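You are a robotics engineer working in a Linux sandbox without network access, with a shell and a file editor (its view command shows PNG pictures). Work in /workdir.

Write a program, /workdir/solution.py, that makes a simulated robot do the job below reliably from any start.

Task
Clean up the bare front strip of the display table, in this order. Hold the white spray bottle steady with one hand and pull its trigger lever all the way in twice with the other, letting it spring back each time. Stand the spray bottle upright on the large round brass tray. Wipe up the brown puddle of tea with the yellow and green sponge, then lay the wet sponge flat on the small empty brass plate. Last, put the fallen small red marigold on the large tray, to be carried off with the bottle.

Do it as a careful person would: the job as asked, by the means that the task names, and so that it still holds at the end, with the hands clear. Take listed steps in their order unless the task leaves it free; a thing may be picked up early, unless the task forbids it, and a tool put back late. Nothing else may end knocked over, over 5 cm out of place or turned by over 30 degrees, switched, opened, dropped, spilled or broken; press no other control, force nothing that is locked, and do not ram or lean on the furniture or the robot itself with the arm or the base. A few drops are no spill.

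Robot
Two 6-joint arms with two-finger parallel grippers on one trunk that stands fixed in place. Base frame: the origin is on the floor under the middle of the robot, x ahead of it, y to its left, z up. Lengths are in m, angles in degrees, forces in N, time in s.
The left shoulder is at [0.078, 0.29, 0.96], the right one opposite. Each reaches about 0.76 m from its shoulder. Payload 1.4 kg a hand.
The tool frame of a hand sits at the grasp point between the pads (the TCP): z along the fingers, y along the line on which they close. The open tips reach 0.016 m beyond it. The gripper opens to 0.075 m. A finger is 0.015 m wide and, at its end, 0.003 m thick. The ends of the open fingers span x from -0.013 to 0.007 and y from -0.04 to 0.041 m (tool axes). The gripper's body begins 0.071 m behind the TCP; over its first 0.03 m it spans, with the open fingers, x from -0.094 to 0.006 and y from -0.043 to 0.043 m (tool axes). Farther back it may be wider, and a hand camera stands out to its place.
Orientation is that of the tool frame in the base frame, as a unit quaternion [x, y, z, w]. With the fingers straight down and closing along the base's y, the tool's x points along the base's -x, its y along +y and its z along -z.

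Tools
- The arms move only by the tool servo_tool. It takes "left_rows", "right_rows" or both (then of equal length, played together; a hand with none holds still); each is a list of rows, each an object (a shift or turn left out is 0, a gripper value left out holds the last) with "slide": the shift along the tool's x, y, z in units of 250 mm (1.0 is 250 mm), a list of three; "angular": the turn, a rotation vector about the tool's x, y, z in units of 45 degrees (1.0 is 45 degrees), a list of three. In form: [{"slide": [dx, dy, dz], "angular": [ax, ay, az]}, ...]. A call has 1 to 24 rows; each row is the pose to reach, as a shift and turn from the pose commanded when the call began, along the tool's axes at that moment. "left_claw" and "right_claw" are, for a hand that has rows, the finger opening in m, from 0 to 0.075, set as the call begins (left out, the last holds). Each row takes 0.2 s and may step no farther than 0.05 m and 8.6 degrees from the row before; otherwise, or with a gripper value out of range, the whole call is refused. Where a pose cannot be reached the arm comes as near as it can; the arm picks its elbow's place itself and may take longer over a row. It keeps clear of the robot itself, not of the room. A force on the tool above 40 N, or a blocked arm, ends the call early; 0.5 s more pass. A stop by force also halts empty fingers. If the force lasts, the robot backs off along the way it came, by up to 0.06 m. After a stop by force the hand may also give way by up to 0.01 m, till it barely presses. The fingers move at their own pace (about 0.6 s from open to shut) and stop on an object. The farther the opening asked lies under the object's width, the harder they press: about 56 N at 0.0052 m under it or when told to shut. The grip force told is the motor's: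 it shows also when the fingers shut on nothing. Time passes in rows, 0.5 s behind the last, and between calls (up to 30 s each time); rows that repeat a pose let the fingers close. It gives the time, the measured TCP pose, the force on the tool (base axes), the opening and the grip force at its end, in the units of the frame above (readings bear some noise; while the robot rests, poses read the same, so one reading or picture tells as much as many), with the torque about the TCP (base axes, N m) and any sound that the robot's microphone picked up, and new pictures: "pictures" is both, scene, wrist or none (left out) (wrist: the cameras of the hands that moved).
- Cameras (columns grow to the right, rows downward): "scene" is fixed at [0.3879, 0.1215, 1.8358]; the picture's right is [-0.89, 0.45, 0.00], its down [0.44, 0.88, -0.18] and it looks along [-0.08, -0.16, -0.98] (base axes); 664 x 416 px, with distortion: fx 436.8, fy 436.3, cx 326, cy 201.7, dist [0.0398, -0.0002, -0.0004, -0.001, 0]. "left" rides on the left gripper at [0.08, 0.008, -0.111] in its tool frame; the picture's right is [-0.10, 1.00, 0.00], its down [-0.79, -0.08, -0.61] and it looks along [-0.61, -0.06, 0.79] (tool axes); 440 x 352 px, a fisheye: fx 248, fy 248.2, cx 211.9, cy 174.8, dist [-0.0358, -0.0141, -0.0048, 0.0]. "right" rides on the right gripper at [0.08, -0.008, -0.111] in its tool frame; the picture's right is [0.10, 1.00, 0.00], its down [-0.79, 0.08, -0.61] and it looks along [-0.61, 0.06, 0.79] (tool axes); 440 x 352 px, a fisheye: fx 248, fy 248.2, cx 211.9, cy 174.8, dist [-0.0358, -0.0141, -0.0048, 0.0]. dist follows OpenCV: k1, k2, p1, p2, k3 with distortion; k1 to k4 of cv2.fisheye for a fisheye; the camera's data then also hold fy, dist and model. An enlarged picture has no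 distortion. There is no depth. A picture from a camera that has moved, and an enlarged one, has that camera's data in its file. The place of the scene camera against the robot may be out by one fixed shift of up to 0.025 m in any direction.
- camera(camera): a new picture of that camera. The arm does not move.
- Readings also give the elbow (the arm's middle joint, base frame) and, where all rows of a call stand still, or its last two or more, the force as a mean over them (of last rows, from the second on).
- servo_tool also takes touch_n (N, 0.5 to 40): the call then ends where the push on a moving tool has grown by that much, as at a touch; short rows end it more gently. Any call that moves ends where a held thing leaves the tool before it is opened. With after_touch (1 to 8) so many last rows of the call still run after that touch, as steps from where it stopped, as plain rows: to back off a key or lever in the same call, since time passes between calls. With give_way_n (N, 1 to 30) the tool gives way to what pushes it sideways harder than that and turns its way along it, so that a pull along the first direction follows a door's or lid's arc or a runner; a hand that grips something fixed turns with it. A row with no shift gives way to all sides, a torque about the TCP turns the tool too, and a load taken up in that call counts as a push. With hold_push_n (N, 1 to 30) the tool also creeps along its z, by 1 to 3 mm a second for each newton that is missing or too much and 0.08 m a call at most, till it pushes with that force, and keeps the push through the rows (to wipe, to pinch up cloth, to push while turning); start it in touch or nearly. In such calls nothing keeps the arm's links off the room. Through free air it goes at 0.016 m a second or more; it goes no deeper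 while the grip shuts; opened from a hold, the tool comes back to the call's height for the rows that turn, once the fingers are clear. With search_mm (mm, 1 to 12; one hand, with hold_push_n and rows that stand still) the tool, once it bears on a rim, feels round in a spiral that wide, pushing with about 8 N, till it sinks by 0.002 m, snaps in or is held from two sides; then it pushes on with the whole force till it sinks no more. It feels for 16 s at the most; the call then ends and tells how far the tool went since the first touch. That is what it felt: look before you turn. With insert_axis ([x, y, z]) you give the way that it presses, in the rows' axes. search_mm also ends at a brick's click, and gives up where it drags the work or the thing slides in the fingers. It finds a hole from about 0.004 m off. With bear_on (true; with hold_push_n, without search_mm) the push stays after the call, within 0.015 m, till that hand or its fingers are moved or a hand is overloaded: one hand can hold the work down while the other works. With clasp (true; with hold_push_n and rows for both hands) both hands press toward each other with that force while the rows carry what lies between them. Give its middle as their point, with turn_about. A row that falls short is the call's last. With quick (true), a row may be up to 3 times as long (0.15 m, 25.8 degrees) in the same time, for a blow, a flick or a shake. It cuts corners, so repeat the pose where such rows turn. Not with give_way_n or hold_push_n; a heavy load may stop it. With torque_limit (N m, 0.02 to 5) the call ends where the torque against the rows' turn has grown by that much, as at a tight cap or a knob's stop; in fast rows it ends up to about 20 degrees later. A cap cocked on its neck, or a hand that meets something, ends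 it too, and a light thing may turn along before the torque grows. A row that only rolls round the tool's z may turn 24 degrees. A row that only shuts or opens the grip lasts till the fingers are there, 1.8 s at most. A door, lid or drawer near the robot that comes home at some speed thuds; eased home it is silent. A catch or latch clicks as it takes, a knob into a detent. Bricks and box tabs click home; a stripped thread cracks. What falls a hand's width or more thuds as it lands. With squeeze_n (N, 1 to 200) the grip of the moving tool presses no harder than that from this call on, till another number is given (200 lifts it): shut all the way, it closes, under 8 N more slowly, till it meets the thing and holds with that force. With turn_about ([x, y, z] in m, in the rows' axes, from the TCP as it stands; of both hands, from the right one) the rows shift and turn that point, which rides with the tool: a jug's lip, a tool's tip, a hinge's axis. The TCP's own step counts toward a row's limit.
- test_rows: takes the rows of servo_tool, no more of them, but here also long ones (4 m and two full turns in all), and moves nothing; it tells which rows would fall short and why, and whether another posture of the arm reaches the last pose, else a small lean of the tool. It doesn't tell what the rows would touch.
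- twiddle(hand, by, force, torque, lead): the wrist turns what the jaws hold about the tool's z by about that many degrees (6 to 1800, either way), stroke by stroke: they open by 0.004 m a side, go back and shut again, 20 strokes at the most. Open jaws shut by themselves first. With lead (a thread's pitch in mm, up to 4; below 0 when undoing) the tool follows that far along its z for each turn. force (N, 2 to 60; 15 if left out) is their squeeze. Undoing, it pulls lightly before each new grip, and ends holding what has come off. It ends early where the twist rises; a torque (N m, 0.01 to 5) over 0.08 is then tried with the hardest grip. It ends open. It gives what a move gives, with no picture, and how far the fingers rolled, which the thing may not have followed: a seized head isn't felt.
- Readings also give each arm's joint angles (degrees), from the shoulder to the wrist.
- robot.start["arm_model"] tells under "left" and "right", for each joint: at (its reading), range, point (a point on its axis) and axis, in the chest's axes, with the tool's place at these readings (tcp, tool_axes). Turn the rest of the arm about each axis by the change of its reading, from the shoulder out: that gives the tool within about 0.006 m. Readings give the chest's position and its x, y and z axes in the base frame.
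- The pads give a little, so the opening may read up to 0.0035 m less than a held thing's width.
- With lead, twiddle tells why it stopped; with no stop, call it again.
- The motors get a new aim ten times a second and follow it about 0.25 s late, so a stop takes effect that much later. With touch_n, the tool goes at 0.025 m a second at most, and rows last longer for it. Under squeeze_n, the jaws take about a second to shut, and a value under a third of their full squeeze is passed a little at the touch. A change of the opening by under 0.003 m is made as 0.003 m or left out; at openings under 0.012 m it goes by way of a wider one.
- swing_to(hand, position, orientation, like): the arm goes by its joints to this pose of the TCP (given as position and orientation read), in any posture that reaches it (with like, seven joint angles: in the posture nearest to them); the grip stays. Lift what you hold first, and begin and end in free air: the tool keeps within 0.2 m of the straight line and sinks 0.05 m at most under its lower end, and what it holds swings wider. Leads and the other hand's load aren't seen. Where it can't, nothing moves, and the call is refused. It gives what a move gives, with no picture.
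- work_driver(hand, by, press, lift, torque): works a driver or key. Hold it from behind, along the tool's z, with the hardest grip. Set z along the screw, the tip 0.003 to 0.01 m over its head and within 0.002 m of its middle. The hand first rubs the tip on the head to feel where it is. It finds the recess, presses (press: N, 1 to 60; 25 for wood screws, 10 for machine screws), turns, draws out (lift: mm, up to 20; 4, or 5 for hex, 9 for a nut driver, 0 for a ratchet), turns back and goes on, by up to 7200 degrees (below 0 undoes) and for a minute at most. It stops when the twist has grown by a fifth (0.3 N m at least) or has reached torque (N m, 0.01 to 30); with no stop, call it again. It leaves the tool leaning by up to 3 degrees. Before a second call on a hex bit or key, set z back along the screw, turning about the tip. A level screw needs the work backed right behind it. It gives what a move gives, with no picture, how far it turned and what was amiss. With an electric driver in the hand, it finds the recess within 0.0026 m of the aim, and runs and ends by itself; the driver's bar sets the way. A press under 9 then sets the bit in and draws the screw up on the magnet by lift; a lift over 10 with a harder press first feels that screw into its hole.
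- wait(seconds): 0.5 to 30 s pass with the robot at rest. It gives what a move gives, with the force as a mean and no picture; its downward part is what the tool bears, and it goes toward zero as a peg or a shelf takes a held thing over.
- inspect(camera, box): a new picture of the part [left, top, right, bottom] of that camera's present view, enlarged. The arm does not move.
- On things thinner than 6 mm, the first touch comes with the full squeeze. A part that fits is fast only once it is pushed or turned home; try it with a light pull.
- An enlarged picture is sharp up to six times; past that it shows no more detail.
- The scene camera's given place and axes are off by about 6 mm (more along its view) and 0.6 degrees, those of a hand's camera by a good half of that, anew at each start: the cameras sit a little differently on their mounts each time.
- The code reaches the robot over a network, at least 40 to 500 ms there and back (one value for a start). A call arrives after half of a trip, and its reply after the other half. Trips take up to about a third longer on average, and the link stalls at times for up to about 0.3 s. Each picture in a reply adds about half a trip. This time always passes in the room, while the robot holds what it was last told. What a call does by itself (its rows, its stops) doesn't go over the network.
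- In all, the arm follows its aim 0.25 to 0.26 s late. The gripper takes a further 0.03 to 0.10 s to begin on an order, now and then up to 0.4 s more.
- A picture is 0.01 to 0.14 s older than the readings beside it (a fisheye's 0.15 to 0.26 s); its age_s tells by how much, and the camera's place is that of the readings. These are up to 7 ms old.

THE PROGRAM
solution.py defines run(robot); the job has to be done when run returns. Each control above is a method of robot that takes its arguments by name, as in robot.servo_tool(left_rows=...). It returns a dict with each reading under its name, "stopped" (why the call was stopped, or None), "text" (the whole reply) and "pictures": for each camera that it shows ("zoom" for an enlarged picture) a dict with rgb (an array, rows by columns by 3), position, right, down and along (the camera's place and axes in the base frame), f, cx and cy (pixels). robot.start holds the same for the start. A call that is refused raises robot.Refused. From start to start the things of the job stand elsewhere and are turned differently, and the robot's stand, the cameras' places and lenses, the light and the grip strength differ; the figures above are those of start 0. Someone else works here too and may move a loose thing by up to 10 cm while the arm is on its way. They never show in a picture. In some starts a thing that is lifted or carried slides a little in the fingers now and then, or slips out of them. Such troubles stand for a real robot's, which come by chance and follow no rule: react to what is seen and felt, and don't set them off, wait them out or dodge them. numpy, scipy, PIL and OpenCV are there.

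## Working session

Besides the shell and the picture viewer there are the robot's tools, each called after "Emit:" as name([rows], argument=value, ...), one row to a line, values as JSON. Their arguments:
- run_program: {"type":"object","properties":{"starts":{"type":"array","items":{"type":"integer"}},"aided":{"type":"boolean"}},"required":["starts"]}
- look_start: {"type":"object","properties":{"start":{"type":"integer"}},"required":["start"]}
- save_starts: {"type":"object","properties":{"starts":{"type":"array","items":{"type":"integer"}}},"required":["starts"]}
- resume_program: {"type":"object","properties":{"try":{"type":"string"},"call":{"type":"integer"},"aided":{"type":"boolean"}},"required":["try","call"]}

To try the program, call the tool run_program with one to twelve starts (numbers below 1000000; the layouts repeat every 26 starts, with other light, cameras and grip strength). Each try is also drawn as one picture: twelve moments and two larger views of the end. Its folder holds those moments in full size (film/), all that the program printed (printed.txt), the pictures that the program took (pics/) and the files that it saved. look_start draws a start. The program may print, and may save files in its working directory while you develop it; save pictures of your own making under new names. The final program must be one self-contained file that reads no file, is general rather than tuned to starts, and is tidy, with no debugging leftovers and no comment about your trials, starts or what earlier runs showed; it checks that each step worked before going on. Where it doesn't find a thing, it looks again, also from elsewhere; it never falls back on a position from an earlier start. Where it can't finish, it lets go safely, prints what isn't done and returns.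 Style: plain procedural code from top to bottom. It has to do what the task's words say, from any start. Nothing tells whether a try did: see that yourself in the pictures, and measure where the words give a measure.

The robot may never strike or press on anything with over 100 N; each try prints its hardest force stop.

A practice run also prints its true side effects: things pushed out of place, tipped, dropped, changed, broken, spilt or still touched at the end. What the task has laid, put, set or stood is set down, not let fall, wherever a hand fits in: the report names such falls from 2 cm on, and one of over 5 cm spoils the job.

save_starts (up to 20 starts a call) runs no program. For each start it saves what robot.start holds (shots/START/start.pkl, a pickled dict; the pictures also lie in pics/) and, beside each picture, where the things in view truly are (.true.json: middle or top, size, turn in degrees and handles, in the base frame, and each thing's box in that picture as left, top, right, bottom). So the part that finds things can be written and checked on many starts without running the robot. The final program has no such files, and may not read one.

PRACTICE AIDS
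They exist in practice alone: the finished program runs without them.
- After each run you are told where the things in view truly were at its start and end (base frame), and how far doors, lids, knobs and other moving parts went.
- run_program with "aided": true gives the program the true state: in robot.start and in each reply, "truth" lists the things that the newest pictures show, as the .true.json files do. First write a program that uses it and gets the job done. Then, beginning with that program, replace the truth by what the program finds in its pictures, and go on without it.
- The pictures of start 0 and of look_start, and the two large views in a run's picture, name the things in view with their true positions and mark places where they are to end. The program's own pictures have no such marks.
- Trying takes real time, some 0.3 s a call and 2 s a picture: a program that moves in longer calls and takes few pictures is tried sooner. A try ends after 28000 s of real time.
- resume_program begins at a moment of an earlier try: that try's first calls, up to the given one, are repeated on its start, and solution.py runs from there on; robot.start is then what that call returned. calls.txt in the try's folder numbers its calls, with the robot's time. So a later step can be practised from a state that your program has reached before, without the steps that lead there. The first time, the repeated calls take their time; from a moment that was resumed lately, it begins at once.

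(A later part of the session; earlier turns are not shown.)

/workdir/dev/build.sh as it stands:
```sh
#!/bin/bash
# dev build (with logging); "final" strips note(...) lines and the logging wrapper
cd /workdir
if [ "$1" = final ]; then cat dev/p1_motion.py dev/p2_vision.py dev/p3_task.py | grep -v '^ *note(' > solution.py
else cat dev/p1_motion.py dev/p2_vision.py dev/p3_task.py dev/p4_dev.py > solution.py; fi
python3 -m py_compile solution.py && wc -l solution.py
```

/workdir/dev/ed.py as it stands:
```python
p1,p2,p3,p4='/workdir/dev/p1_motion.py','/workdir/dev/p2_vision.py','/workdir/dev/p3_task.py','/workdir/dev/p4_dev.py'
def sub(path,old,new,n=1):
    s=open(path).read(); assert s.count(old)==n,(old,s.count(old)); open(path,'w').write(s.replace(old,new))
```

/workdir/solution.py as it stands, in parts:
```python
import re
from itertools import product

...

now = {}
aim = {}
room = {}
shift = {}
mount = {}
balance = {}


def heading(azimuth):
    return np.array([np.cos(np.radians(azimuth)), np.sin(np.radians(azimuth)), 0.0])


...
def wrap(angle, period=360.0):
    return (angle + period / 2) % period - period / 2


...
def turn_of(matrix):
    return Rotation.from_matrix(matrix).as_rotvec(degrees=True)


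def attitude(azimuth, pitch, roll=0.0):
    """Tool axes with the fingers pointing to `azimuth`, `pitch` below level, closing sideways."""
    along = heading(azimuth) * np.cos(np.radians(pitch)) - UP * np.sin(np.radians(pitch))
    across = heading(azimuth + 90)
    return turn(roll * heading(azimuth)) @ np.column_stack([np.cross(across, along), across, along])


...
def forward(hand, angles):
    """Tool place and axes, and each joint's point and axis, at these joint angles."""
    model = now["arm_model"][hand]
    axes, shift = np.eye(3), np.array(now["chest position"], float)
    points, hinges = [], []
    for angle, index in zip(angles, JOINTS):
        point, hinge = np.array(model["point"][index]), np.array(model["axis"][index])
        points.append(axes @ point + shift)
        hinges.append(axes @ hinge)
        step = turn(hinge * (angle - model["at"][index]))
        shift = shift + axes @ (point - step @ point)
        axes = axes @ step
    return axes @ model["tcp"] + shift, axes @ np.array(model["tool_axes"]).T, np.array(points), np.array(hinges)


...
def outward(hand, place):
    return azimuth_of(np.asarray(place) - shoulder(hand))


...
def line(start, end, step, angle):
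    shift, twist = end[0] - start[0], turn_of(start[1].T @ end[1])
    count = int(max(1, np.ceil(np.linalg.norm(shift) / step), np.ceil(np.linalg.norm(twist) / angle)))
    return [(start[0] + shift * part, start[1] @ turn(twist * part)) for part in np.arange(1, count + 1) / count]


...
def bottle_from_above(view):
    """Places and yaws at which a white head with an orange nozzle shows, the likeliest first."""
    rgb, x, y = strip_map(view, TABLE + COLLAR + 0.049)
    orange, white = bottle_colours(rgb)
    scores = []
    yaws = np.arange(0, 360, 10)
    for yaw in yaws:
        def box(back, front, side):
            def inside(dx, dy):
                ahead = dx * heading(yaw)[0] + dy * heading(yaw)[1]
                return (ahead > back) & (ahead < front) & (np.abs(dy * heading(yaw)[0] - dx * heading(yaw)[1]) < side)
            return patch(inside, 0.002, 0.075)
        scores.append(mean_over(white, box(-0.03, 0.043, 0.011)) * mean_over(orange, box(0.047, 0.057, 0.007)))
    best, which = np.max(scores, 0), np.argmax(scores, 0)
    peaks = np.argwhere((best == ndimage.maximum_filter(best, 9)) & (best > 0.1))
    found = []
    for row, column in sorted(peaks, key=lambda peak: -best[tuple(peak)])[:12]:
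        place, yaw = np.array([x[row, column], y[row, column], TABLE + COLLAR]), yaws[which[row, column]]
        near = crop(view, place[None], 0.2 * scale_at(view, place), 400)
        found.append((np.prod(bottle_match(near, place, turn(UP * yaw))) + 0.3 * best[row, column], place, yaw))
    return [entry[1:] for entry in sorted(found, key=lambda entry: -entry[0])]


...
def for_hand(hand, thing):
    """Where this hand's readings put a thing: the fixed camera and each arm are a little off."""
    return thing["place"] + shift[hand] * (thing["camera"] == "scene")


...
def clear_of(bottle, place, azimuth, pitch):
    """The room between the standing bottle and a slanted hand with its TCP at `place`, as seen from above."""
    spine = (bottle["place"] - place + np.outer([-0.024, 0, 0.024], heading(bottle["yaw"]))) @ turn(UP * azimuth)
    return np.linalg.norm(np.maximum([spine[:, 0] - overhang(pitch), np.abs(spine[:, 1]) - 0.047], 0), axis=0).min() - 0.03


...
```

```bash
cd /workdir && sed -n 721,1030p solution.py
```

```text
    return dict(view, camera=camera, rgb=np.uint8(np.minimum(view["rgb"] * balance[camera], 255)))


def search(robot, find, near=None):
    """What `find` makes of the first view in which it succeeds: from above, from above again, then from each hand."""
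    for camera, around in (("scene", None), ("scene", near), ("left", None), ("right", None)):
        if camera in SIDE:
            fold_to(robot, camera, -25 * SIDE[camera])
        found = find(look(robot, camera, around, 0.2))
        if camera in SIDE:
            park(robot, camera)
        if found:
            return dict(found, camera=camera)
    return None


def find_bottle(robot, view):
    """The standing bottle, confirmed in an enlarged picture."""
    tried = []
    for guess, _ in bottle_from_above(view):
        if len(tried) < 3 and all(apart(guess, other) > 0.08 for other in tried):
            tried.append(guess)
            found = standing_bottle(look(robot, view["camera"], guess - 0.03 * UP, 0.16), guess)
            if found:
                return found
    return None


def search_bottle(robot):
    return search(robot, lambda view: find_bottle(robot, view))


def apart(first, second):
    return np.linalg.norm((first - second)[:2])


def for_hand(hand, thing):
    """Where this hand's readings put a thing: the fixed camera and each arm are a little off."""
    return thing["place"] + shift[hand] * (thing["camera"] == "scene")


def learn_shift(hand, seen, place):
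    """Take the hand's offset from a thing seen both ways, if it is one that the mounts and joints can explain."""
    if seen["camera"] == "scene" and apart(place, seen["place"]) < 0.07:
        shift[hand] = (place - seen["place"]) * [1, 1, 0]


def let_go(robot, hand, away, opening=0.075):
    """Open the fingers and draw the hand back."""
    grip(robot, hand, opening)
    move(robot, hand, tool(hand)[0] + away)


def look_at_head(robot, hand, place):
    """An enlarged picture of the bottle's top, brightened if it is dark."""
    view = look(robot, hand, place + 0.012 * UP)
    gain = np.clip(190 / max(1, np.percentile(view["rgb"].max(-1), 95)), 1, 2)
    return dict(view, rgb=np.uint8(np.minimum(view["rgb"] * gain, 255)))


def bottle_near(robot, hand, place, yaw):
    found = bottle_from_hand(look_at_head(robot, hand, place), place, yaw)
    return found if found and found["match"][0] > 0.5 and found["match"][1] > 0.15 else None


def roll_to(bottle, azimuth):
    """The roll that sets a hand square to the bottle as its own camera sees it."""
    return np.clip(bottle["lean"] @ heading(azimuth), -6, 6)


def head_point(place, yaw):
    return place + 0.008 * heading(yaw) + 0.039 * UP


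def head_leeway(hand, place, azimuth, pitch):
    if abs(wrap(azimuth - outward(hand, place))) > 85:
        return -90
    return min(leeway(hand, head_point(place, azimuth) - back * heading(azimuth), attitude(azimuth, pitch))
               for back in (0.0, 0.11))


def lift_leeway(place, pitch):
    return head_leeway("left", place + 0.04 * UP, outward("left", place), pitch)


def plan_head_grip(bottle, tried):
    """The hand, azimuth and pitch for taking the bottle by its head: the left hand if it can, and not at full stretch.

    Grips like those already `tried` count for less."""
    lift = {pitch: lift_leeway(bottle["place"], pitch) for pitch in (25, 15)}
    options = []
    for hand, facing, skew, pitch in product(SIDE, (0, 180), range(-24, 25, 6), lift):
        azimuth = wrap(bottle["yaw"] + facing + skew)
        spare = head_leeway(hand, bottle["place"], azimuth, pitch)
        if hand == "left":
            spare, cost = min(spare, lift[pitch]), 7 * sum(other[::2] == (hand, pitch) for other in tried)
        else:
            cost = 15 + 30 * sum(other[0] == hand for other in tried)
        if spare > 6:
            options.append((cost + abs(skew) + 0.8 * (25 - pitch) + 2.5 * max(0, EASY_REACH - spare), hand, azimuth, pitch))
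    return min(options)[1:] if options else None


def take_bottle(robot, hand, seen, azimuth, pitch):
    """Home in on the bottle's head and grip it by its flat sides."""
    place, yaw = for_hand(hand, seen), seen["yaw"]
    reach(robot, hand, head_point(place, yaw) - 0.13 * heading(azimuth), attitude(azimuth, pitch), 0.0, claw=0.075)
    if seen["camera"] == "scene":
        again = find_bottle(robot, look(robot, "scene"))
        if again and (apart(again["place"], seen["place"]) > 0.012 or abs(wrap(again["yaw"] - yaw)) > 12):
            return None
    for slack, agreed in ((0.08, 0), (0.035, 0.015), (0.03, 0.015), (0.02, 0.02)):
        near = bottle_near(robot, hand, place, yaw)
        if near is None or apart(near["place"], place) > slack:
            return None
        back = 0.085 * (apart(near["place"], place) > agreed)
        place, axes = near["place"], attitude(azimuth, pitch, roll_to(near, azimuth))
        if not settle(robot, hand, head_point(place, near["yaw"]) - back * heading(azimuth), axes):
            let_go(robot, hand, -0.06 * heading(azimuth))
            return None
        if not back:
            break
    grip(robot, hand, 0.0, 6, squeeze_n=200)
    if not 0.017 < gap(hand) < 0.03:
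        let_go(robot, hand, -0.1 * heading(azimuth))
        return None
    facing = 180 * (abs(wrap(yaw - azimuth)) > 90)
    place = tool(hand)[0] - head_point(0, azimuth + facing)
    learn_shift(hand, seen, place)
    return dict(hand=hand, place=place, azimuth=azimuth, share=0, facing=facing, pitch=pitch,
                roll=roll_to(near, azimuth), swerve=azimuth - outward(hand, place))


def hold_pose(bottle, place, azimuth):
    """The pose of the hand on the upright bottle with its collar at `place` and the fingers pointing to `azimuth`.

    The roll measured at the grip counts for less the farther the wrist has turned since."""
    turned = azimuth - outward(bottle["hand"], place) - bottle["swerve"]
    roll = bottle["roll"] * max(0, np.cos(np.radians(turned)))
    return head_point(place, azimuth + bottle["facing"]), attitude(azimuth, bottle["pitch"], roll)


def lead_bottle(robot, bottle, *legs):
    """Lead the held bottle along legs of (collar place, azimuth, share of its weight borne, rows), easing each one.

    True if it got there and is still held."""
    hand, state, waypoints = bottle["hand"], np.r_[bottle["place"], bottle["azimuth"], bottle["share"]], []
    for place, azimuth, share, rows in legs:
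        start, end = state, np.r_[place, azimuth, share]
        for part in np.arange(1, rows + 1) / rows:
            state = start + (end - start) * (part - np.sin(2 * np.pi * part) / 12)
            waypoints.append(braced(hand, *hold_pose(bottle, state[:3], state[3]), state[4] * BOTTLE_WEIGHT))
    bottle.update(place=state[:3], azimuth=state[3], share=state[4])
    arrived = command(robot, hand, waypoints, 0.049, 8.4)
    return arrived and gap(hand) > 0.015


def spin_bottle(robot, bottle, place, azimuth):
    """Turn the held bottle where it stands, or slide it to a place nearby, with part of its weight taken off."""
    rows = 2 + int(abs(azimuth - bottle["azimuth"]) / 5 + apart(place, bottle["place"]) / 0.008)
    return lead_bottle(robot, bottle, (bottle["place"], bottle["azimuth"], 0.4, 3), (place, azimuth, 0.4, rows),
                       (place, azimuth, 0, 3))


def release_bottle(robot, bottle, height):
    """Bring the hand square over the bottle's foot, the collar at `height`, and only then let go."""
    hand = bottle["hand"]
    for _ in range(3):
        place, axes = tool(hand)
        azimuth = azimuth_of(axes[:, 1]) - 90
        lean = axes @ hold_pose(bottle, place, azimuth)[1].T
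        foot = place - lean @ head_point(COLLAR * UP, azimuth + bottle["facing"])
        if gap(hand) < 0.015 or (np.linalg.norm(turn_of(lean)) < 3 and foot[2] + COLLAR < height + 0.012):
            break
        command(robot, hand, [hold_pose(bottle, np.r_[foot[:2], height - 0.003], azimuth)], 0.01, 2)
    let_go(robot, hand, -0.11 * heading(azimuth))


def turn_for_left(robot, bottle):
    """With the right hand, turn the bottle, and draw it nearer if need be, so that the left hand can take it."""
    toward = -heading(outward("left", bottle["place"]))
    place = next(bottle["place"] + way * toward for way in np.arange(0, 0.3, 0.02)
                 if lift_leeway(bottle["place"] + way * toward, 15) > EASY_REACH or way > 0.15)
    azimuth = max(range(-60, 11, 5), key=lambda option: min(head_leeway("left", place, option, 15),
                                                            head_leeway("right", place, option, bottle["pitch"])))
    spin_bottle(robot, bottle, place, azimuth)
    release_bottle(robot, bottle, place[2])


def lever_point(place, yaw, azimuth):
    """Between the neck and the lever, low enough for the fingers to pass under the head."""
    return place + 0.016 * heading(yaw) - 0.024 * UP - 0.007 * heading(azimuth)


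def lever_is_back(robot, near):
    found = fit_bottle(look_at_head(robot, "right", near["place"]), near["place"], near["yaw"],
                       [0.008, 0.008, 0.008, 3, 3, 3, 20], 10.0)
    return found is not None and found["pulled"] < 8


def pull_trigger(robot, bottle):
    """With the right hand, pinch the lever against the neck of the held bottle and let it spring back, till twice done."""
    place = bottle["place"] - shift["left"] + shift["right"]
    yaw, azimuth = bottle["azimuth"] + bottle["facing"], bottle["azimuth"] + 90
    start = lever_point(place, yaw, azimuth) - 0.11 * heading(azimuth)
    pitch = next((pitch for pitch in (0, 5, 10, 15) if leeway("right", start, attitude(azimuth, pitch)) > 3), 20)
    reach(robot, "right", start, attitude(azimuth, pitch), 0.0, claw=0.075)
    for back in (0.06, 0.035, 0.0):
        near = bottle_near(robot, "right", place, yaw)
        if near is None:
            break
        place, square = near["place"], azimuth + np.clip(wrap(near["yaw"] - yaw), -6, 6)
        axes = turn(5 * np.cross(heading(yaw), UP)) @ attitude(square, pitch, roll_to(near, square))
        if not settle(robot, "right", lever_point(place, near["yaw"], square) - back * heading(square), axes, 0.0015):
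            break
    else:
        shift["right"] = (place - bottle["place"] + shift["left"]) * [1, 1, 0]
        while room["pulls"] < 2 and gap("left") > 0.015:
            grip(robot, "right", 0.0, 8, squeeze_n=200)
            pulled = now["heard"] == "click" or 0.04 < gap("right") < 0.055
            grip(robot, "right", 0.075, 6)
            room["pulls"] += pulled
            if not (pulled and lever_is_back(robot, near)):
                break
    let_go(robot, "right", -0.1 * heading(azimuth))
    park(robot, "right")


def carry_to_tray(robot, bottle):
    """Lift the held bottle over the tray, see that the tray is still there, and stand the bottle off its middle.

    Gives the collar's height at which to let go."""
    height, place = bottle["place"][2], bottle["place"]
    tray = find_tray(look(robot, "scene"))
    tray = dict(tray, camera="scene") if tray else room["tray"]
    legs = [(place + 0.04 * UP, bottle["azimuth"], 1.05, 7)]
    for _ in range(3):
        azimuth = outward("left", tray["place"]) - 30
        goal = np.r_[for_hand("left", tray)[:2], height + DISH_FLOOR] + 0.009 * heading(azimuth + 90)
        rows = min(17, 5 + int(apart(goal, bottle["place"]) / 0.02))
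        if not lead_bottle(robot, bottle, *legs, (goal + 0.035 * UP, azimuth, 1, rows)):
            return height
        legs, again = [], find_tray(look(robot, "scene"))
        if again is None or apart(again["place"], tray["place"]) < 0.015:
            break
        tray = dict(again, camera="scene")
    lead_bottle(robot, bottle, (goal - 0.01 * UP, azimuth, 1, 12), (goal - 0.003 * UP, azimuth, 0, 8))
    room["bottle"] = dict(place=goal - shift["left"], yaw=azimuth + bottle["facing"], camera="scene")
    return goal[2]


def stands_on(tray, bottle):
    foot = ring(0.053, 0.029, 0, 2.6) @ turn(UP * bottle["yaw"]).T + bottle["place"]
    return max(apart(point, tray["place"]) for point in foot) < TRAY[0] - 0.016


def do_bottle(robot):
    """Pull the trigger twice and stand the bottle on the tray."""
    tried = []
    for attempts_left in range(7, -1, -1):
        seen, tray = search_bottle(robot), search(robot, find_tray)
        if seen is None or tray is None:
            return False
        room["tray"] = tray
        room["bottle"] = seen if room["pulls"] >= 2 and stands_on(tray, seen) else None
        if room["bottle"]:
            return True
        plan = plan_head_grip(seen, tried)
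        if plan is None or not attempts_left:
            return False
        tried.append(plan)
        hand = plan[0]
        bottle = take_bottle(robot, hand, seen, *plan[1:])
        if bottle and hand == "right":
            turn_for_left(robot, bottle)
        elif bottle:
            height = bottle["place"][2]
            if spin_bottle(robot, bottle, bottle["place"], outward(hand, bottle["place"])):
                for _ in range(2):
                    if room["pulls"] < 2:
                        pull_trigger(robot, bottle)
                if room["pulls"] >= 2:
                    height = carry_to_tray(robot, bottle)
            release_bottle(robot, bottle, height)
        park(robot, hand)


def take_from_table(robot, hand, seen, find, plan, above, wide, shut, squeeze):
    """Home in on a thing, close from `wide` to `shut` with the TCP `above` its origin, and lift it a little.

    `plan` gives the azimuth and pitch for a thing, or None. Gives the TCP's height at the grip and the pitch."""
    thing = dict(seen, place=for_hand(hand, seen))
    grasp = plan(thing)
    if grasp is None:
        return None
    hover = thing["place"] + (above + 0.065) * UP - 0.03 * heading(grasp[0])
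    reach(robot, hand, hover, attitude(*grasp), 0.08, claw=wide)
    for clearances, slack in (([0.04], 0.025 if seen["camera"] == "scene" else 0.07), ([0.028, 0.015, 0.0], 0.02)):
        expected, thing = thing["place"], find(dict(look(robot, hand), near=thing["place"]))
        if thing and apart(thing["place"], expected) > slack:
            park(robot, hand)
            again = find(look(robot, "scene"))
            if again and apart(again["place"], seen["place"]) < 0.008:
                learn_shift(hand, seen, thing["place"])
            return None
        grasp = thing and plan(thing)
        if grasp is None:
            return None
        place, axes = thing["place"] + above * UP, attitude(*grasp)
        if not all(settle(robot, hand, place + clearance * UP, axes, 0.0025, 3, 0.01) for clearance in clearances):
```

```bash
cd /workdir && sed -n 1031,1320p solution.py; awk 'length>125{print FILENAME": "FNR": "length}' solution.py; python3 -m pyflakes solution.py 2>&1 | head
```

```text
            let_go(robot, hand, 0.08 * UP, wide)
            return None
    learn_shift(hand, seen, thing["place"])
    grip(robot, hand, shut, 10, squeeze_n=squeeze)
    height = tool(hand)[0][2]
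    settle(robot, hand, np.r_[place[:2], height + 0.04], axes, 0.006)
    if not holding(robot, hand):
        let_go(robot, hand, 0.05 * UP, wide)
        return None
    return height, grasp[1]


def holding(robot, hand):
    if now[hand + "_grip_force"] < 1.5:
        grip(robot, hand, None, 2)
    return gap(hand) > 0.008 and now[hand + "_grip_force"] >= 1.5


def carry(robot, hand, place, axes, within=0.004):
    return settle(robot, hand, place, axes, within, step=0.02) and holding(robot, hand)


def set_down(robot, hand, height, opening=0.075):
    """Lower what the hand holds till it rests, let go and draw back."""
    place, axes = tool(hand)
    if holding(robot, hand):
        settle(robot, hand, np.r_[place[:2], height + 0.006], axes, 0.003, 2, 0.008)
        move(robot, hand, np.r_[place[:2], height - 0.003], step=0.005)
    let_go(robot, hand, 0.06 * UP - 0.03 * axes[:, 2], opening)


def plan_sponge_grip(sponge, offsets):
    """Across the sponge, at a pitch that also lets the right hand reach the places at these offsets from it."""
    facing = outward("right", sponge["place"])
    azimuth = facing + wrap(sponge["yaw"] - facing, 180)
    poses = [(sponge["place"], azimuth)]
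    for place in sponge["place"] + offsets:
        poses.append((place + 0.04 * heading(outward("right", place)), outward("right", place)))
    spare = {pitch: min(leeway("right", np.r_[place[:2], TABLE + height], attitude(way, pitch))
                        for place, way in poses for height in (0.02, 0.06)) for pitch in range(45, 91, 5)}
    pitch = max(spare, key=lambda option: min(spare[option], 10) - 0.1 * abs(option - 70))
    return (azimuth, pitch) if spare[pitch] > -4 else None


def plan_wipe(tea, others, pitch):
    """The middle, radius and hand azimuth of a circling wipe that covers the tea and spares the (place, radius) `others`."""
    middle, tea = (tea.min(0) + tea.max(0)) / 2, tea[::1 + len(tea) // 600]
    points = np.vstack([tea] + [place for place, _ in others])[:, :2]
    offsets = np.stack(np.meshgrid(*[np.arange(-0.04, 0.041, 0.005)] * 2), -1).reshape(-1, 2)
    options = []
    for swerve in range(-45, 61, 15):
        azimuth = outward("right", middle) + swerve
        room_left = min(leeway("right", middle + extreme, attitude(azimuth, pitch))
                        for extreme in (0.04 * heading(azimuth - swerve) + 0.06 * UP, np.array([-0.03, 0, 0.01])))
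        local = (points - (middle[:2] + offsets)[:, None]) @ turn(UP * azimuth)[:2, :2]
        outside = np.linalg.norm(np.maximum(np.abs(local) - np.array(SPONGE[:2]) / 2 + 0.007, 0), axis=-1) - 0.007
        for radius in (0.02, 0.025, 0.03):
            cover = radius - outside[:, :len(tea)].max(1)
            clear = (outside[:, len(tea):] - [size for _, size in others]).min(1, initial=1) - radius
            score = (2 * np.minimum(cover, 0.015) + np.minimum(clear, 0.012) - 0.03 * np.linalg.norm(offsets, axis=1)
                     - 0.1 * radius - 1e-5 * abs(swerve) + 0.002 * min(room_left - 6, 0))
            options.append((score.max(), *(middle[:2] + offsets[score.argmax()]), radius, azimuth))
    _, x, y, radius, azimuth = max(options)
    return np.array([x, y, TABLE]), radius, azimuth


def wipe(robot, middle, radius, axes, height):
    """Press the sponge down lightly and circle it twice, the command led out by as much as the sponge trails it."""
    start = np.r_[middle[:2], height]
    if not carry(robot, "right", start + 0.025 * UP, axes):
        return False
    centre, commanded = aim["right"][0] + start - tool("right")[0], aim["right"][1]
    command(robot, "right", [(centre - 0.012 * UP, commanded)], 0.008)
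    centre[2], trail = min(centre[2], aim["right"][0][2] + tool("right")[0][2] - height + 0.012) - 0.012, 0.015
    for _ in range(2):
        lap = [(centre + np.hypot(radius, trail) * heading(angle), commanded) for angle in range(0, 451, 20)]
        if not command(robot, "right", lap, 0.015):
            return False
        trail = np.clip(apart(tool("right")[0] - start, aim["right"][0] - centre), 0.005, 0.03)
    command(robot, "right", [(centre, commanded), (centre + 0.04 * UP, commanded)], 0.012)
    return holding(robot, "right")


def tea_left(robot, solids):
    """What is still wet where the puddle was."""
    puddle = room["puddle"]
    tea, places = tea_map(without(look(robot, "scene", puddle["place"], 0.13), *solids), 0.045)
    span = np.linalg.norm(puddle["points"] - puddle["place"], axis=1).max() + 0.025
    return places[tea & (np.linalg.norm(places - puddle["place"], axis=-1) < span)]


def wipe_dry(robot, others, solids, pitch, height, aside):
    """Wipe, hold the sponge `aside` to see what is left, and wipe that, till no more than drops remain."""
    tea = room["puddle"]["points"]
    for drops in (12, 40, 80, 140, 200, 200):
        middle, radius, azimuth = plan_wipe(tea, others, pitch)
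        middle = for_hand("right", dict(room["puddle"], place=middle))
        if not (wipe(robot, middle, radius, attitude(azimuth, pitch), height) and carry(robot, "right", *aside, 0.008)):
            return False
        tea = tea_left(robot, solids)
        if len(tea) < drops:
            return True
    return False


def centre_on_plate(robot, place, axes):
    """Bring the held sponge over the middle of the plate as the hand's own camera sees it."""
    held = sponge_pad(-0.034, 0.016) * [1.15, 1.2, 1] @ turn(UP * azimuth_of(axes[:, 2])).T
    for _ in range(2):
        near = find_plate(dict(without(look(robot, "right"), held + tool("right")[0]), near=place))
        if near is None or not carry(robot, "right", np.r_[near["place"][:2], place[2] - 0.01], axes, 0.003):
            break


def do_sponge(robot):
    """Once the bottle has been stood on the tray, wipe up the tea and lay the sponge on the plate."""
    if room["bottle"] is None:
        return False
    for attempts_left in range(8, -1, -1):
        sponge, plate = search(robot, find_sponge), search(robot, find_plate)
        if sponge is None or plate is None:
            return False
        if room["dry"] and apart(sponge["place"], plate["place"]) < 0.011 + 0.002 * room["laid"]:
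            return True
        marigold = search(robot, find_marigold)
        others = [(room["tray"]["place"], TRAY[0]), (plate["place"], PLATE[0])]
        others += [(marigold["place"], 0.016)] if marigold else []
        solids = [pillar(place, radius + 0.008, 0.03) for place, radius in others]
        solids += [pillar(room["bottle"]["place"], 0.065, 0.28), pillar(plate["place"], 0.06, 0.08)]
        room["puddle"] = room["puddle"] or search(
            robot, lambda view: find_puddle(without(view, pillar(sponge["place"], 0.06, 0.034), *solids)))
        if room["puddle"] is None or not attempts_left:
            return False
        offsets = np.array([room["puddle"]["place"], plate["place"]]) - sponge["place"]
        taken = take_from_table(robot, "right", sponge, find_sponge, lambda found: plan_sponge_grip(found, offsets),
                                above=-0.009, wide=0.075, shut=SPONGE[1] - 0.01, squeeze=200)
        if taken:
            height, pitch = taken
            over_plate = np.r_[for_hand("right", plate)[:2], height + 0.04], attitude(outward("right", plate["place"]), pitch)
            room["dry"] = room["dry"] or wipe_dry(robot, others, solids, pitch, height, over_plate)
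            if holding(robot, "right") and carry(robot, "right", *over_plate, 0.008):
                centre_on_plate(robot, *over_plate)
            set_down(robot, "right", height + DISH_FLOOR)
            room["laid"] += 1
        park(robot, "right")


def overhang(pitch):
    """How far a slanted hand stands out ahead of its TCP."""
    return max(0.012, 0.094 * np.sin(np.radians(pitch)) - 0.071 * np.cos(np.radians(pitch)))


def clear_of(bottle, place, azimuth, pitch):
    """The room between the standing bottle and a slanted hand with its TCP at `place`, as seen from above."""
    spine = (bottle["place"] - place + np.outer([-0.024, 0, 0.024], heading(bottle["yaw"]))) @ turn(UP * azimuth)
    return np.linalg.norm(np.maximum([spine[:, 0] - overhang(pitch), np.abs(spine[:, 1]) - 0.047], 0), axis=0).min() - 0.03


def plan_marigold_grip(place, tray, bottle):
    """The azimuth and pitch that keep the left hand off the bottle and the display, and its fingers off the tray's rim."""
    options = []
    for swerve, pitch in product(range(-60, 121, 10), (50, 45, 40)):
        azimuth = outward("left", place) + swerve
        fingers = [place + side * (MARIGOLD_GAP / 2 + 0.004) * heading(azimuth + 90) for side in (-1, 1)]
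        off_rim = min(abs(apart(finger, tray) - TRAY[0]) for finger in fingers)
        off_cloth = room["cloth"] - place[0] - np.abs(heading(azimuth)) @ [overhang(pitch), 0.045, 0]
        off_bottle = clear_of(bottle, place, azimuth, pitch)
        spare = leeway("left", place + 0.05 * UP, attitude(azimuth, pitch))
        if spare > 4:
            options.append((min(off_bottle, 0.04) + 2 * min(off_rim, 0.025) + min(off_cloth, -0.01)
                            + 0.002 * min(spare, 12) + 0.001 * pitch - 0.0002 * abs(swerve), azimuth, pitch))
    return max(options)[1:] if options else None


def route_is_free(stops, bottle, pitch):
    """Whether the left hand reaches all (place, azimuth) stops and passes the bottle on the way between them."""
    needed = min(0.025, clear_of(bottle, *stops[0], pitch), clear_of(bottle, *stops[-1], pitch)) - 0.003
    return (all(clear_of(bottle, start + (end - start) * part, first + (last - first) * part, pitch) > needed
                for (start, first), (end, last) in zip(stops, stops[1:]) for part in np.linspace(0.05, 1, 20))
            and all(leeway("left", np.r_[place[:2], TABLE + 0.05], attitude(azimuth, pitch)) > 4
                    for place, azimuth in stops[1:]))


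def plan_marigold_route(tray, bottle, pitch):
    """Stops that lead the left hand, round the bottle's front if need be, to a roomy spot on the tray."""
    options = [(np.interp(clear_of(bottle, tray + radius * heading(side), azimuth, pitch), [-1, 0.012, 0.035], [-3, 0.036, 0.06])
                - 0.4 * radius - 0.0001 * abs(wrap(side + 110)) - 0.00002 * abs(azimuth), radius, side, azimuth)
               for radius in (0.06, 0.068, 0.076) for side in range(-180, 180, 10) for azimuth in range(-60, 81, 10)]
    place, axes = tool("left")
    for _, radius, side, azimuth in sorted(options, reverse=True)[:400]:
        spot = tray + radius * heading(side)
        detour = [bottle["place"] + 0.125 * heading(bearing) for bearing in (-110, -150, 170, 130)]
        for count in range(5):
            stops = [(stop, azimuth) for stop in (*detour[:count], spot - 0.06 * heading(azimuth), spot)]
            if route_is_free([(place, azimuth_of(axes[:, 2])), *stops], bottle, pitch):
                return stops
    return None


def carry_marigold(robot, tray, bottle, height, pitch):
    """Bring the held marigold over a free spot on the tray, checking the tray's place on the way."""
    stops = plan_marigold_route(tray, bottle, pitch)
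    if stops is None:
        return
    (spot, azimuth), height = stops[-1], height + 0.046
    axes = attitude(azimuth, pitch)
    if all(carry(robot, "left", np.r_[place[:2], height], axes, 0.008) for place, _ in stops[:-1]):
        body = drum(0.055, 0.012, 0.15) @ np.diag([1.15, 0.8, 1]) @ turn(UP * bottle["yaw"]).T
        view = without(look(robot, "left"), drum(0.022, -0.025, 0.012) + tool("left")[0],
                       body + np.r_[bottle["place"][:2], TABLE])
        near = find_tray(dict(view, near=tray))
        carry(robot, "left", np.r_[(spot + (near["place"] - tray if near else 0))[:2], height], axes)


def do_marigold(robot):
    """Once the sponge has been laid down, put the marigold on the tray, beside the bottle."""
    if room["bottle"] is None or not room["laid"]:
        return False
    for attempts_left in range(7, -1, -1):
        tray, bottle = search(robot, find_tray), search_bottle(robot) or room["bottle"]
        marigold = search(robot, find_marigold, tray and tray["place"])
        if marigold is None or tray is None:
            return False
        if apart(marigold["place"], tray["place"]) < TRAY[0] - 0.014:
            return True
        if not attempts_left:
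            return False

        def scenery():
            return for_hand("left", tray), dict(bottle, place=for_hand("left", bottle))
        taken = take_from_table(robot, "left", marigold, find_marigold,
                                lambda found: plan_marigold_grip(found["place"], *scenery()),
                                above=0.008, wide=MARIGOLD_GAP, shut=0.0, squeeze=6)
        if taken:
            carry_marigold(robot, *scenery(), *taken)
            set_down(robot, "left", taken[0] + DISH_FLOOR, MARIGOLD_GAP)
        park(robot, "left")


def get_ready(robot):
    """Clear the view, find the strip and learn each camera's colours."""
    for hand in SIDE:
        park(robot, hand)
    cloth = search(robot, find_cloth)
    if cloth:
        room["cloth"] = cloth["place"][0]
        views = dict(robot.start["pictures"], scene=look(robot, "scene"))
        balance.update({camera: colour_gains(view) for camera, view in views.items()})
    return cloth is not None


def stand_down(robot):
    """Lower whatever a hand still holds till it touches, let go and draw the arms in."""
    for hand in ("right", "left"):
        aim[hand] = tool(hand)
        if holding(robot, hand) and (hand == "left" or tool(hand)[0][2] < TABLE + 0.1):
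            move(robot, hand, tool(hand)[0] - 0.04 * UP, step=0.005, touch_n=10)
        let_go(robot, hand, -0.1 * tool(hand)[1][:, 2])
        park(robot, hand)


def run(robot):
    now.update(robot.start)
    room.update(pulls=0, bottle=None, puddle=None, dry=False, laid=0)
    balance.update(dict.fromkeys(robot.start["pictures"], np.ones(3)))
    for hand in SIDE:
        aim[hand], shift[hand] = tool(hand), np.zeros(3)
        mount[hand] = mount_error(robot.start["pictures"][hand], *tool(hand), gap(hand))
    done = set()
    try:
        if get_ready(robot):
            for step in [do_bottle, do_sponge, do_marigold] * 2:
                done.discard(step)
                if step(robot):
                    done.add(step)
    except (robot.Refused, ValueError, cv2.error) as error:
        print("Stopped early:", error)
        stand_down(robot)
    left_over = [text for text, finished in (
        ("pulling the trigger twice", room["pulls"] >= 2), ("standing the bottle on the tray", do_bottle in done),
        ("wiping up the tea", room["dry"]), ("laying the sponge on the plate", do_sponge in done),
        ("putting the marigold on the tray", do_marigold in done)) if not finished]
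    print("Not done, or not seen to be done: " + "; ".join(left_over) if left_over else "The whole job is done.")
solution.py: 1169: 126
solution.py: 1216: 129
python3.13: No module named pyflakes
```

```bash
cd /workdir && cat > /tmp/e.py <<'EOF'
exec(open('/workdir/dev/ed.py').read())
sub(p1, 'import re\nfrom itertools', '''"""Clean up the front strip of the display table: spray bottle, tea, sponge, marigold.

The fixed camera finds each thing, a hand's camera homes in on it, and the fixed camera checks the outcome."""
import re
from itertools''')
sub(p1, '''now = {}
aim = {}
room = {}
shift = {}
mount = {}
balance = {}
''', '''now = {}  # the latest readings
aim = {}  # each hand's commanded place and axes
room = {}  # what has been found and done so far
shift = {}  # each hand's offset from the fixed camera
mount = {}  # each hand camera's offset from its given place
balance = {}  # each camera's colour gains
''')
sub(p1, '''    axes, shift = np.eye(3), np.array(now["chest position"], float)''', '''    axes, origin = np.eye(3), np.array(now["chest position"], float)''')
sub(p1, '''points.append(axes @ point + shift)''', '''points.append(axes @ point + origin)''')
sub(p1, '''        shift = shift + axes @ (point - step @ point)''', '''        origin = origin + axes @ (point - step @ point)''')
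sub(p1, '''    return axes @ model["tcp"] + shift, axes''', '''    return axes @ model["tcp"] + origin, axes''')
sub(p1, '''    shift, twist = end[0] - start[0], turn_of(start[1].T @ end[1])
    count = int(max(1, np.ceil(np.linalg.norm(shift) / step), np.ceil(np.linalg.norm(twist) / angle)))
    return [(start[0] + shift * part,''', '''    way, twist = end[0] - start[0], turn_of(start[1].T @ end[1])
    count = int(max(1, np.ceil(np.linalg.norm(way) / step), np.ceil(np.linalg.norm(twist) / angle)))
    return [(start[0] + way * part,''')
sub(p3, '''            over_plate = np.r_[for_hand("right", plate)[:2], height + 0.04], attitude(outward("right", plate["place"]), pitch)
''', '''            over_plate = (np.r_[for_hand("right", plate)[:2], height + 0.04],
                          attitude(outward("right", plate["place"]), pitch))
''')
sub(p3, '''    options = [(np.interp(clear_of(bottle, tray + radius * heading(side), azimuth, pitch), [-1, 0.012, 0.035], [-3, 0.036, 0.06])
                - 0.4 * radius - 0.0001 * abs(wrap(side + 110)) - 0.00002 * abs(azimuth), radius, side, azimuth)
               for radius in (0.06, 0.068, 0.076) for side in range(-180, 180, 10) for azimuth in range(-60, 81, 10)]
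''', '''    options = []
    for radius, side, azimuth in product((0.06, 0.068, 0.076), range(-180, 180, 10), range(-60, 81, 10)):
        off_bottle = clear_of(bottle, tray + radius * heading(side), azimuth, pitch)
        options.append((np.interp(off_bottle, [-1, 0.012, 0.035], [-3, 0.036, 0.06]) - 0.4 * radius
                        - 0.0001 * abs(wrap(side + 110)) - 0.00002 * abs(azimuth), radius, side, azimuth))
''')
EOF
python3 /tmp/e.py && dev/build.sh final && awk 'length>125{print FILENAME": "FNR": "length}' solution.py; grep -n "truth\|note(\|open(" solution.py; python3 - <<'EOF'
import ast,builtins
src=open('/workdir/solution.py').read()
t=ast.parse(src)
defs=[n.name for n in t.body if isinstance(n,ast.FunctionDef)]
consts=[x.id for n in t.body if isinstance(n,ast.Assign) for tt in n.targets for x in ast.walk(tt) if isinstance(x,ast.Name)]
names=[n.id for n in ast.walk(t) if isinstance(n,ast.Name) and isinstance(n.ctx,ast.Load)]
print('unused',[d for d in defs+consts if d not in names])
glob=set(defs+consts)
for f in t.body:
    if isinstance(f,ast.FunctionDef):
        st={n.id for n in ast.walk(f) if isinstance(n,ast.Name) and isinstance(n.ctx,ast.Store)}|{a.arg for n in ast.walk(f) if isinstance(n,ast.arguments) for a in n.args}
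        ld={n.id for n in ast.walk(f) if isinstance(n,ast.Name) and isinstance(n.ctx,ast.Load)}
        if st&glob: print('shadow',f.name,st&glob)
        if st-ld-{'_'}: print('unused local',f.name,st-ld-{'_'})
EOF
cp solution.py dev/final_v1.py
```

```text
1319 solution.py
unused ['run']
shadow bottle_from_above {'peak'}
```

```bash
cd /workdir && cat > /tmp/e.py <<'EOF'
exec(open('/workdir/dev/ed.py').read())
sub(p2, 'key=lambda peak: -best[tuple(peak)]', 'key=lambda cell: -best[tuple(cell)]')
EOF
python3 /tmp/e.py && dev/build.sh final && cp solution.py dev/final_v1.py
```

```text
1319 solution.py
```

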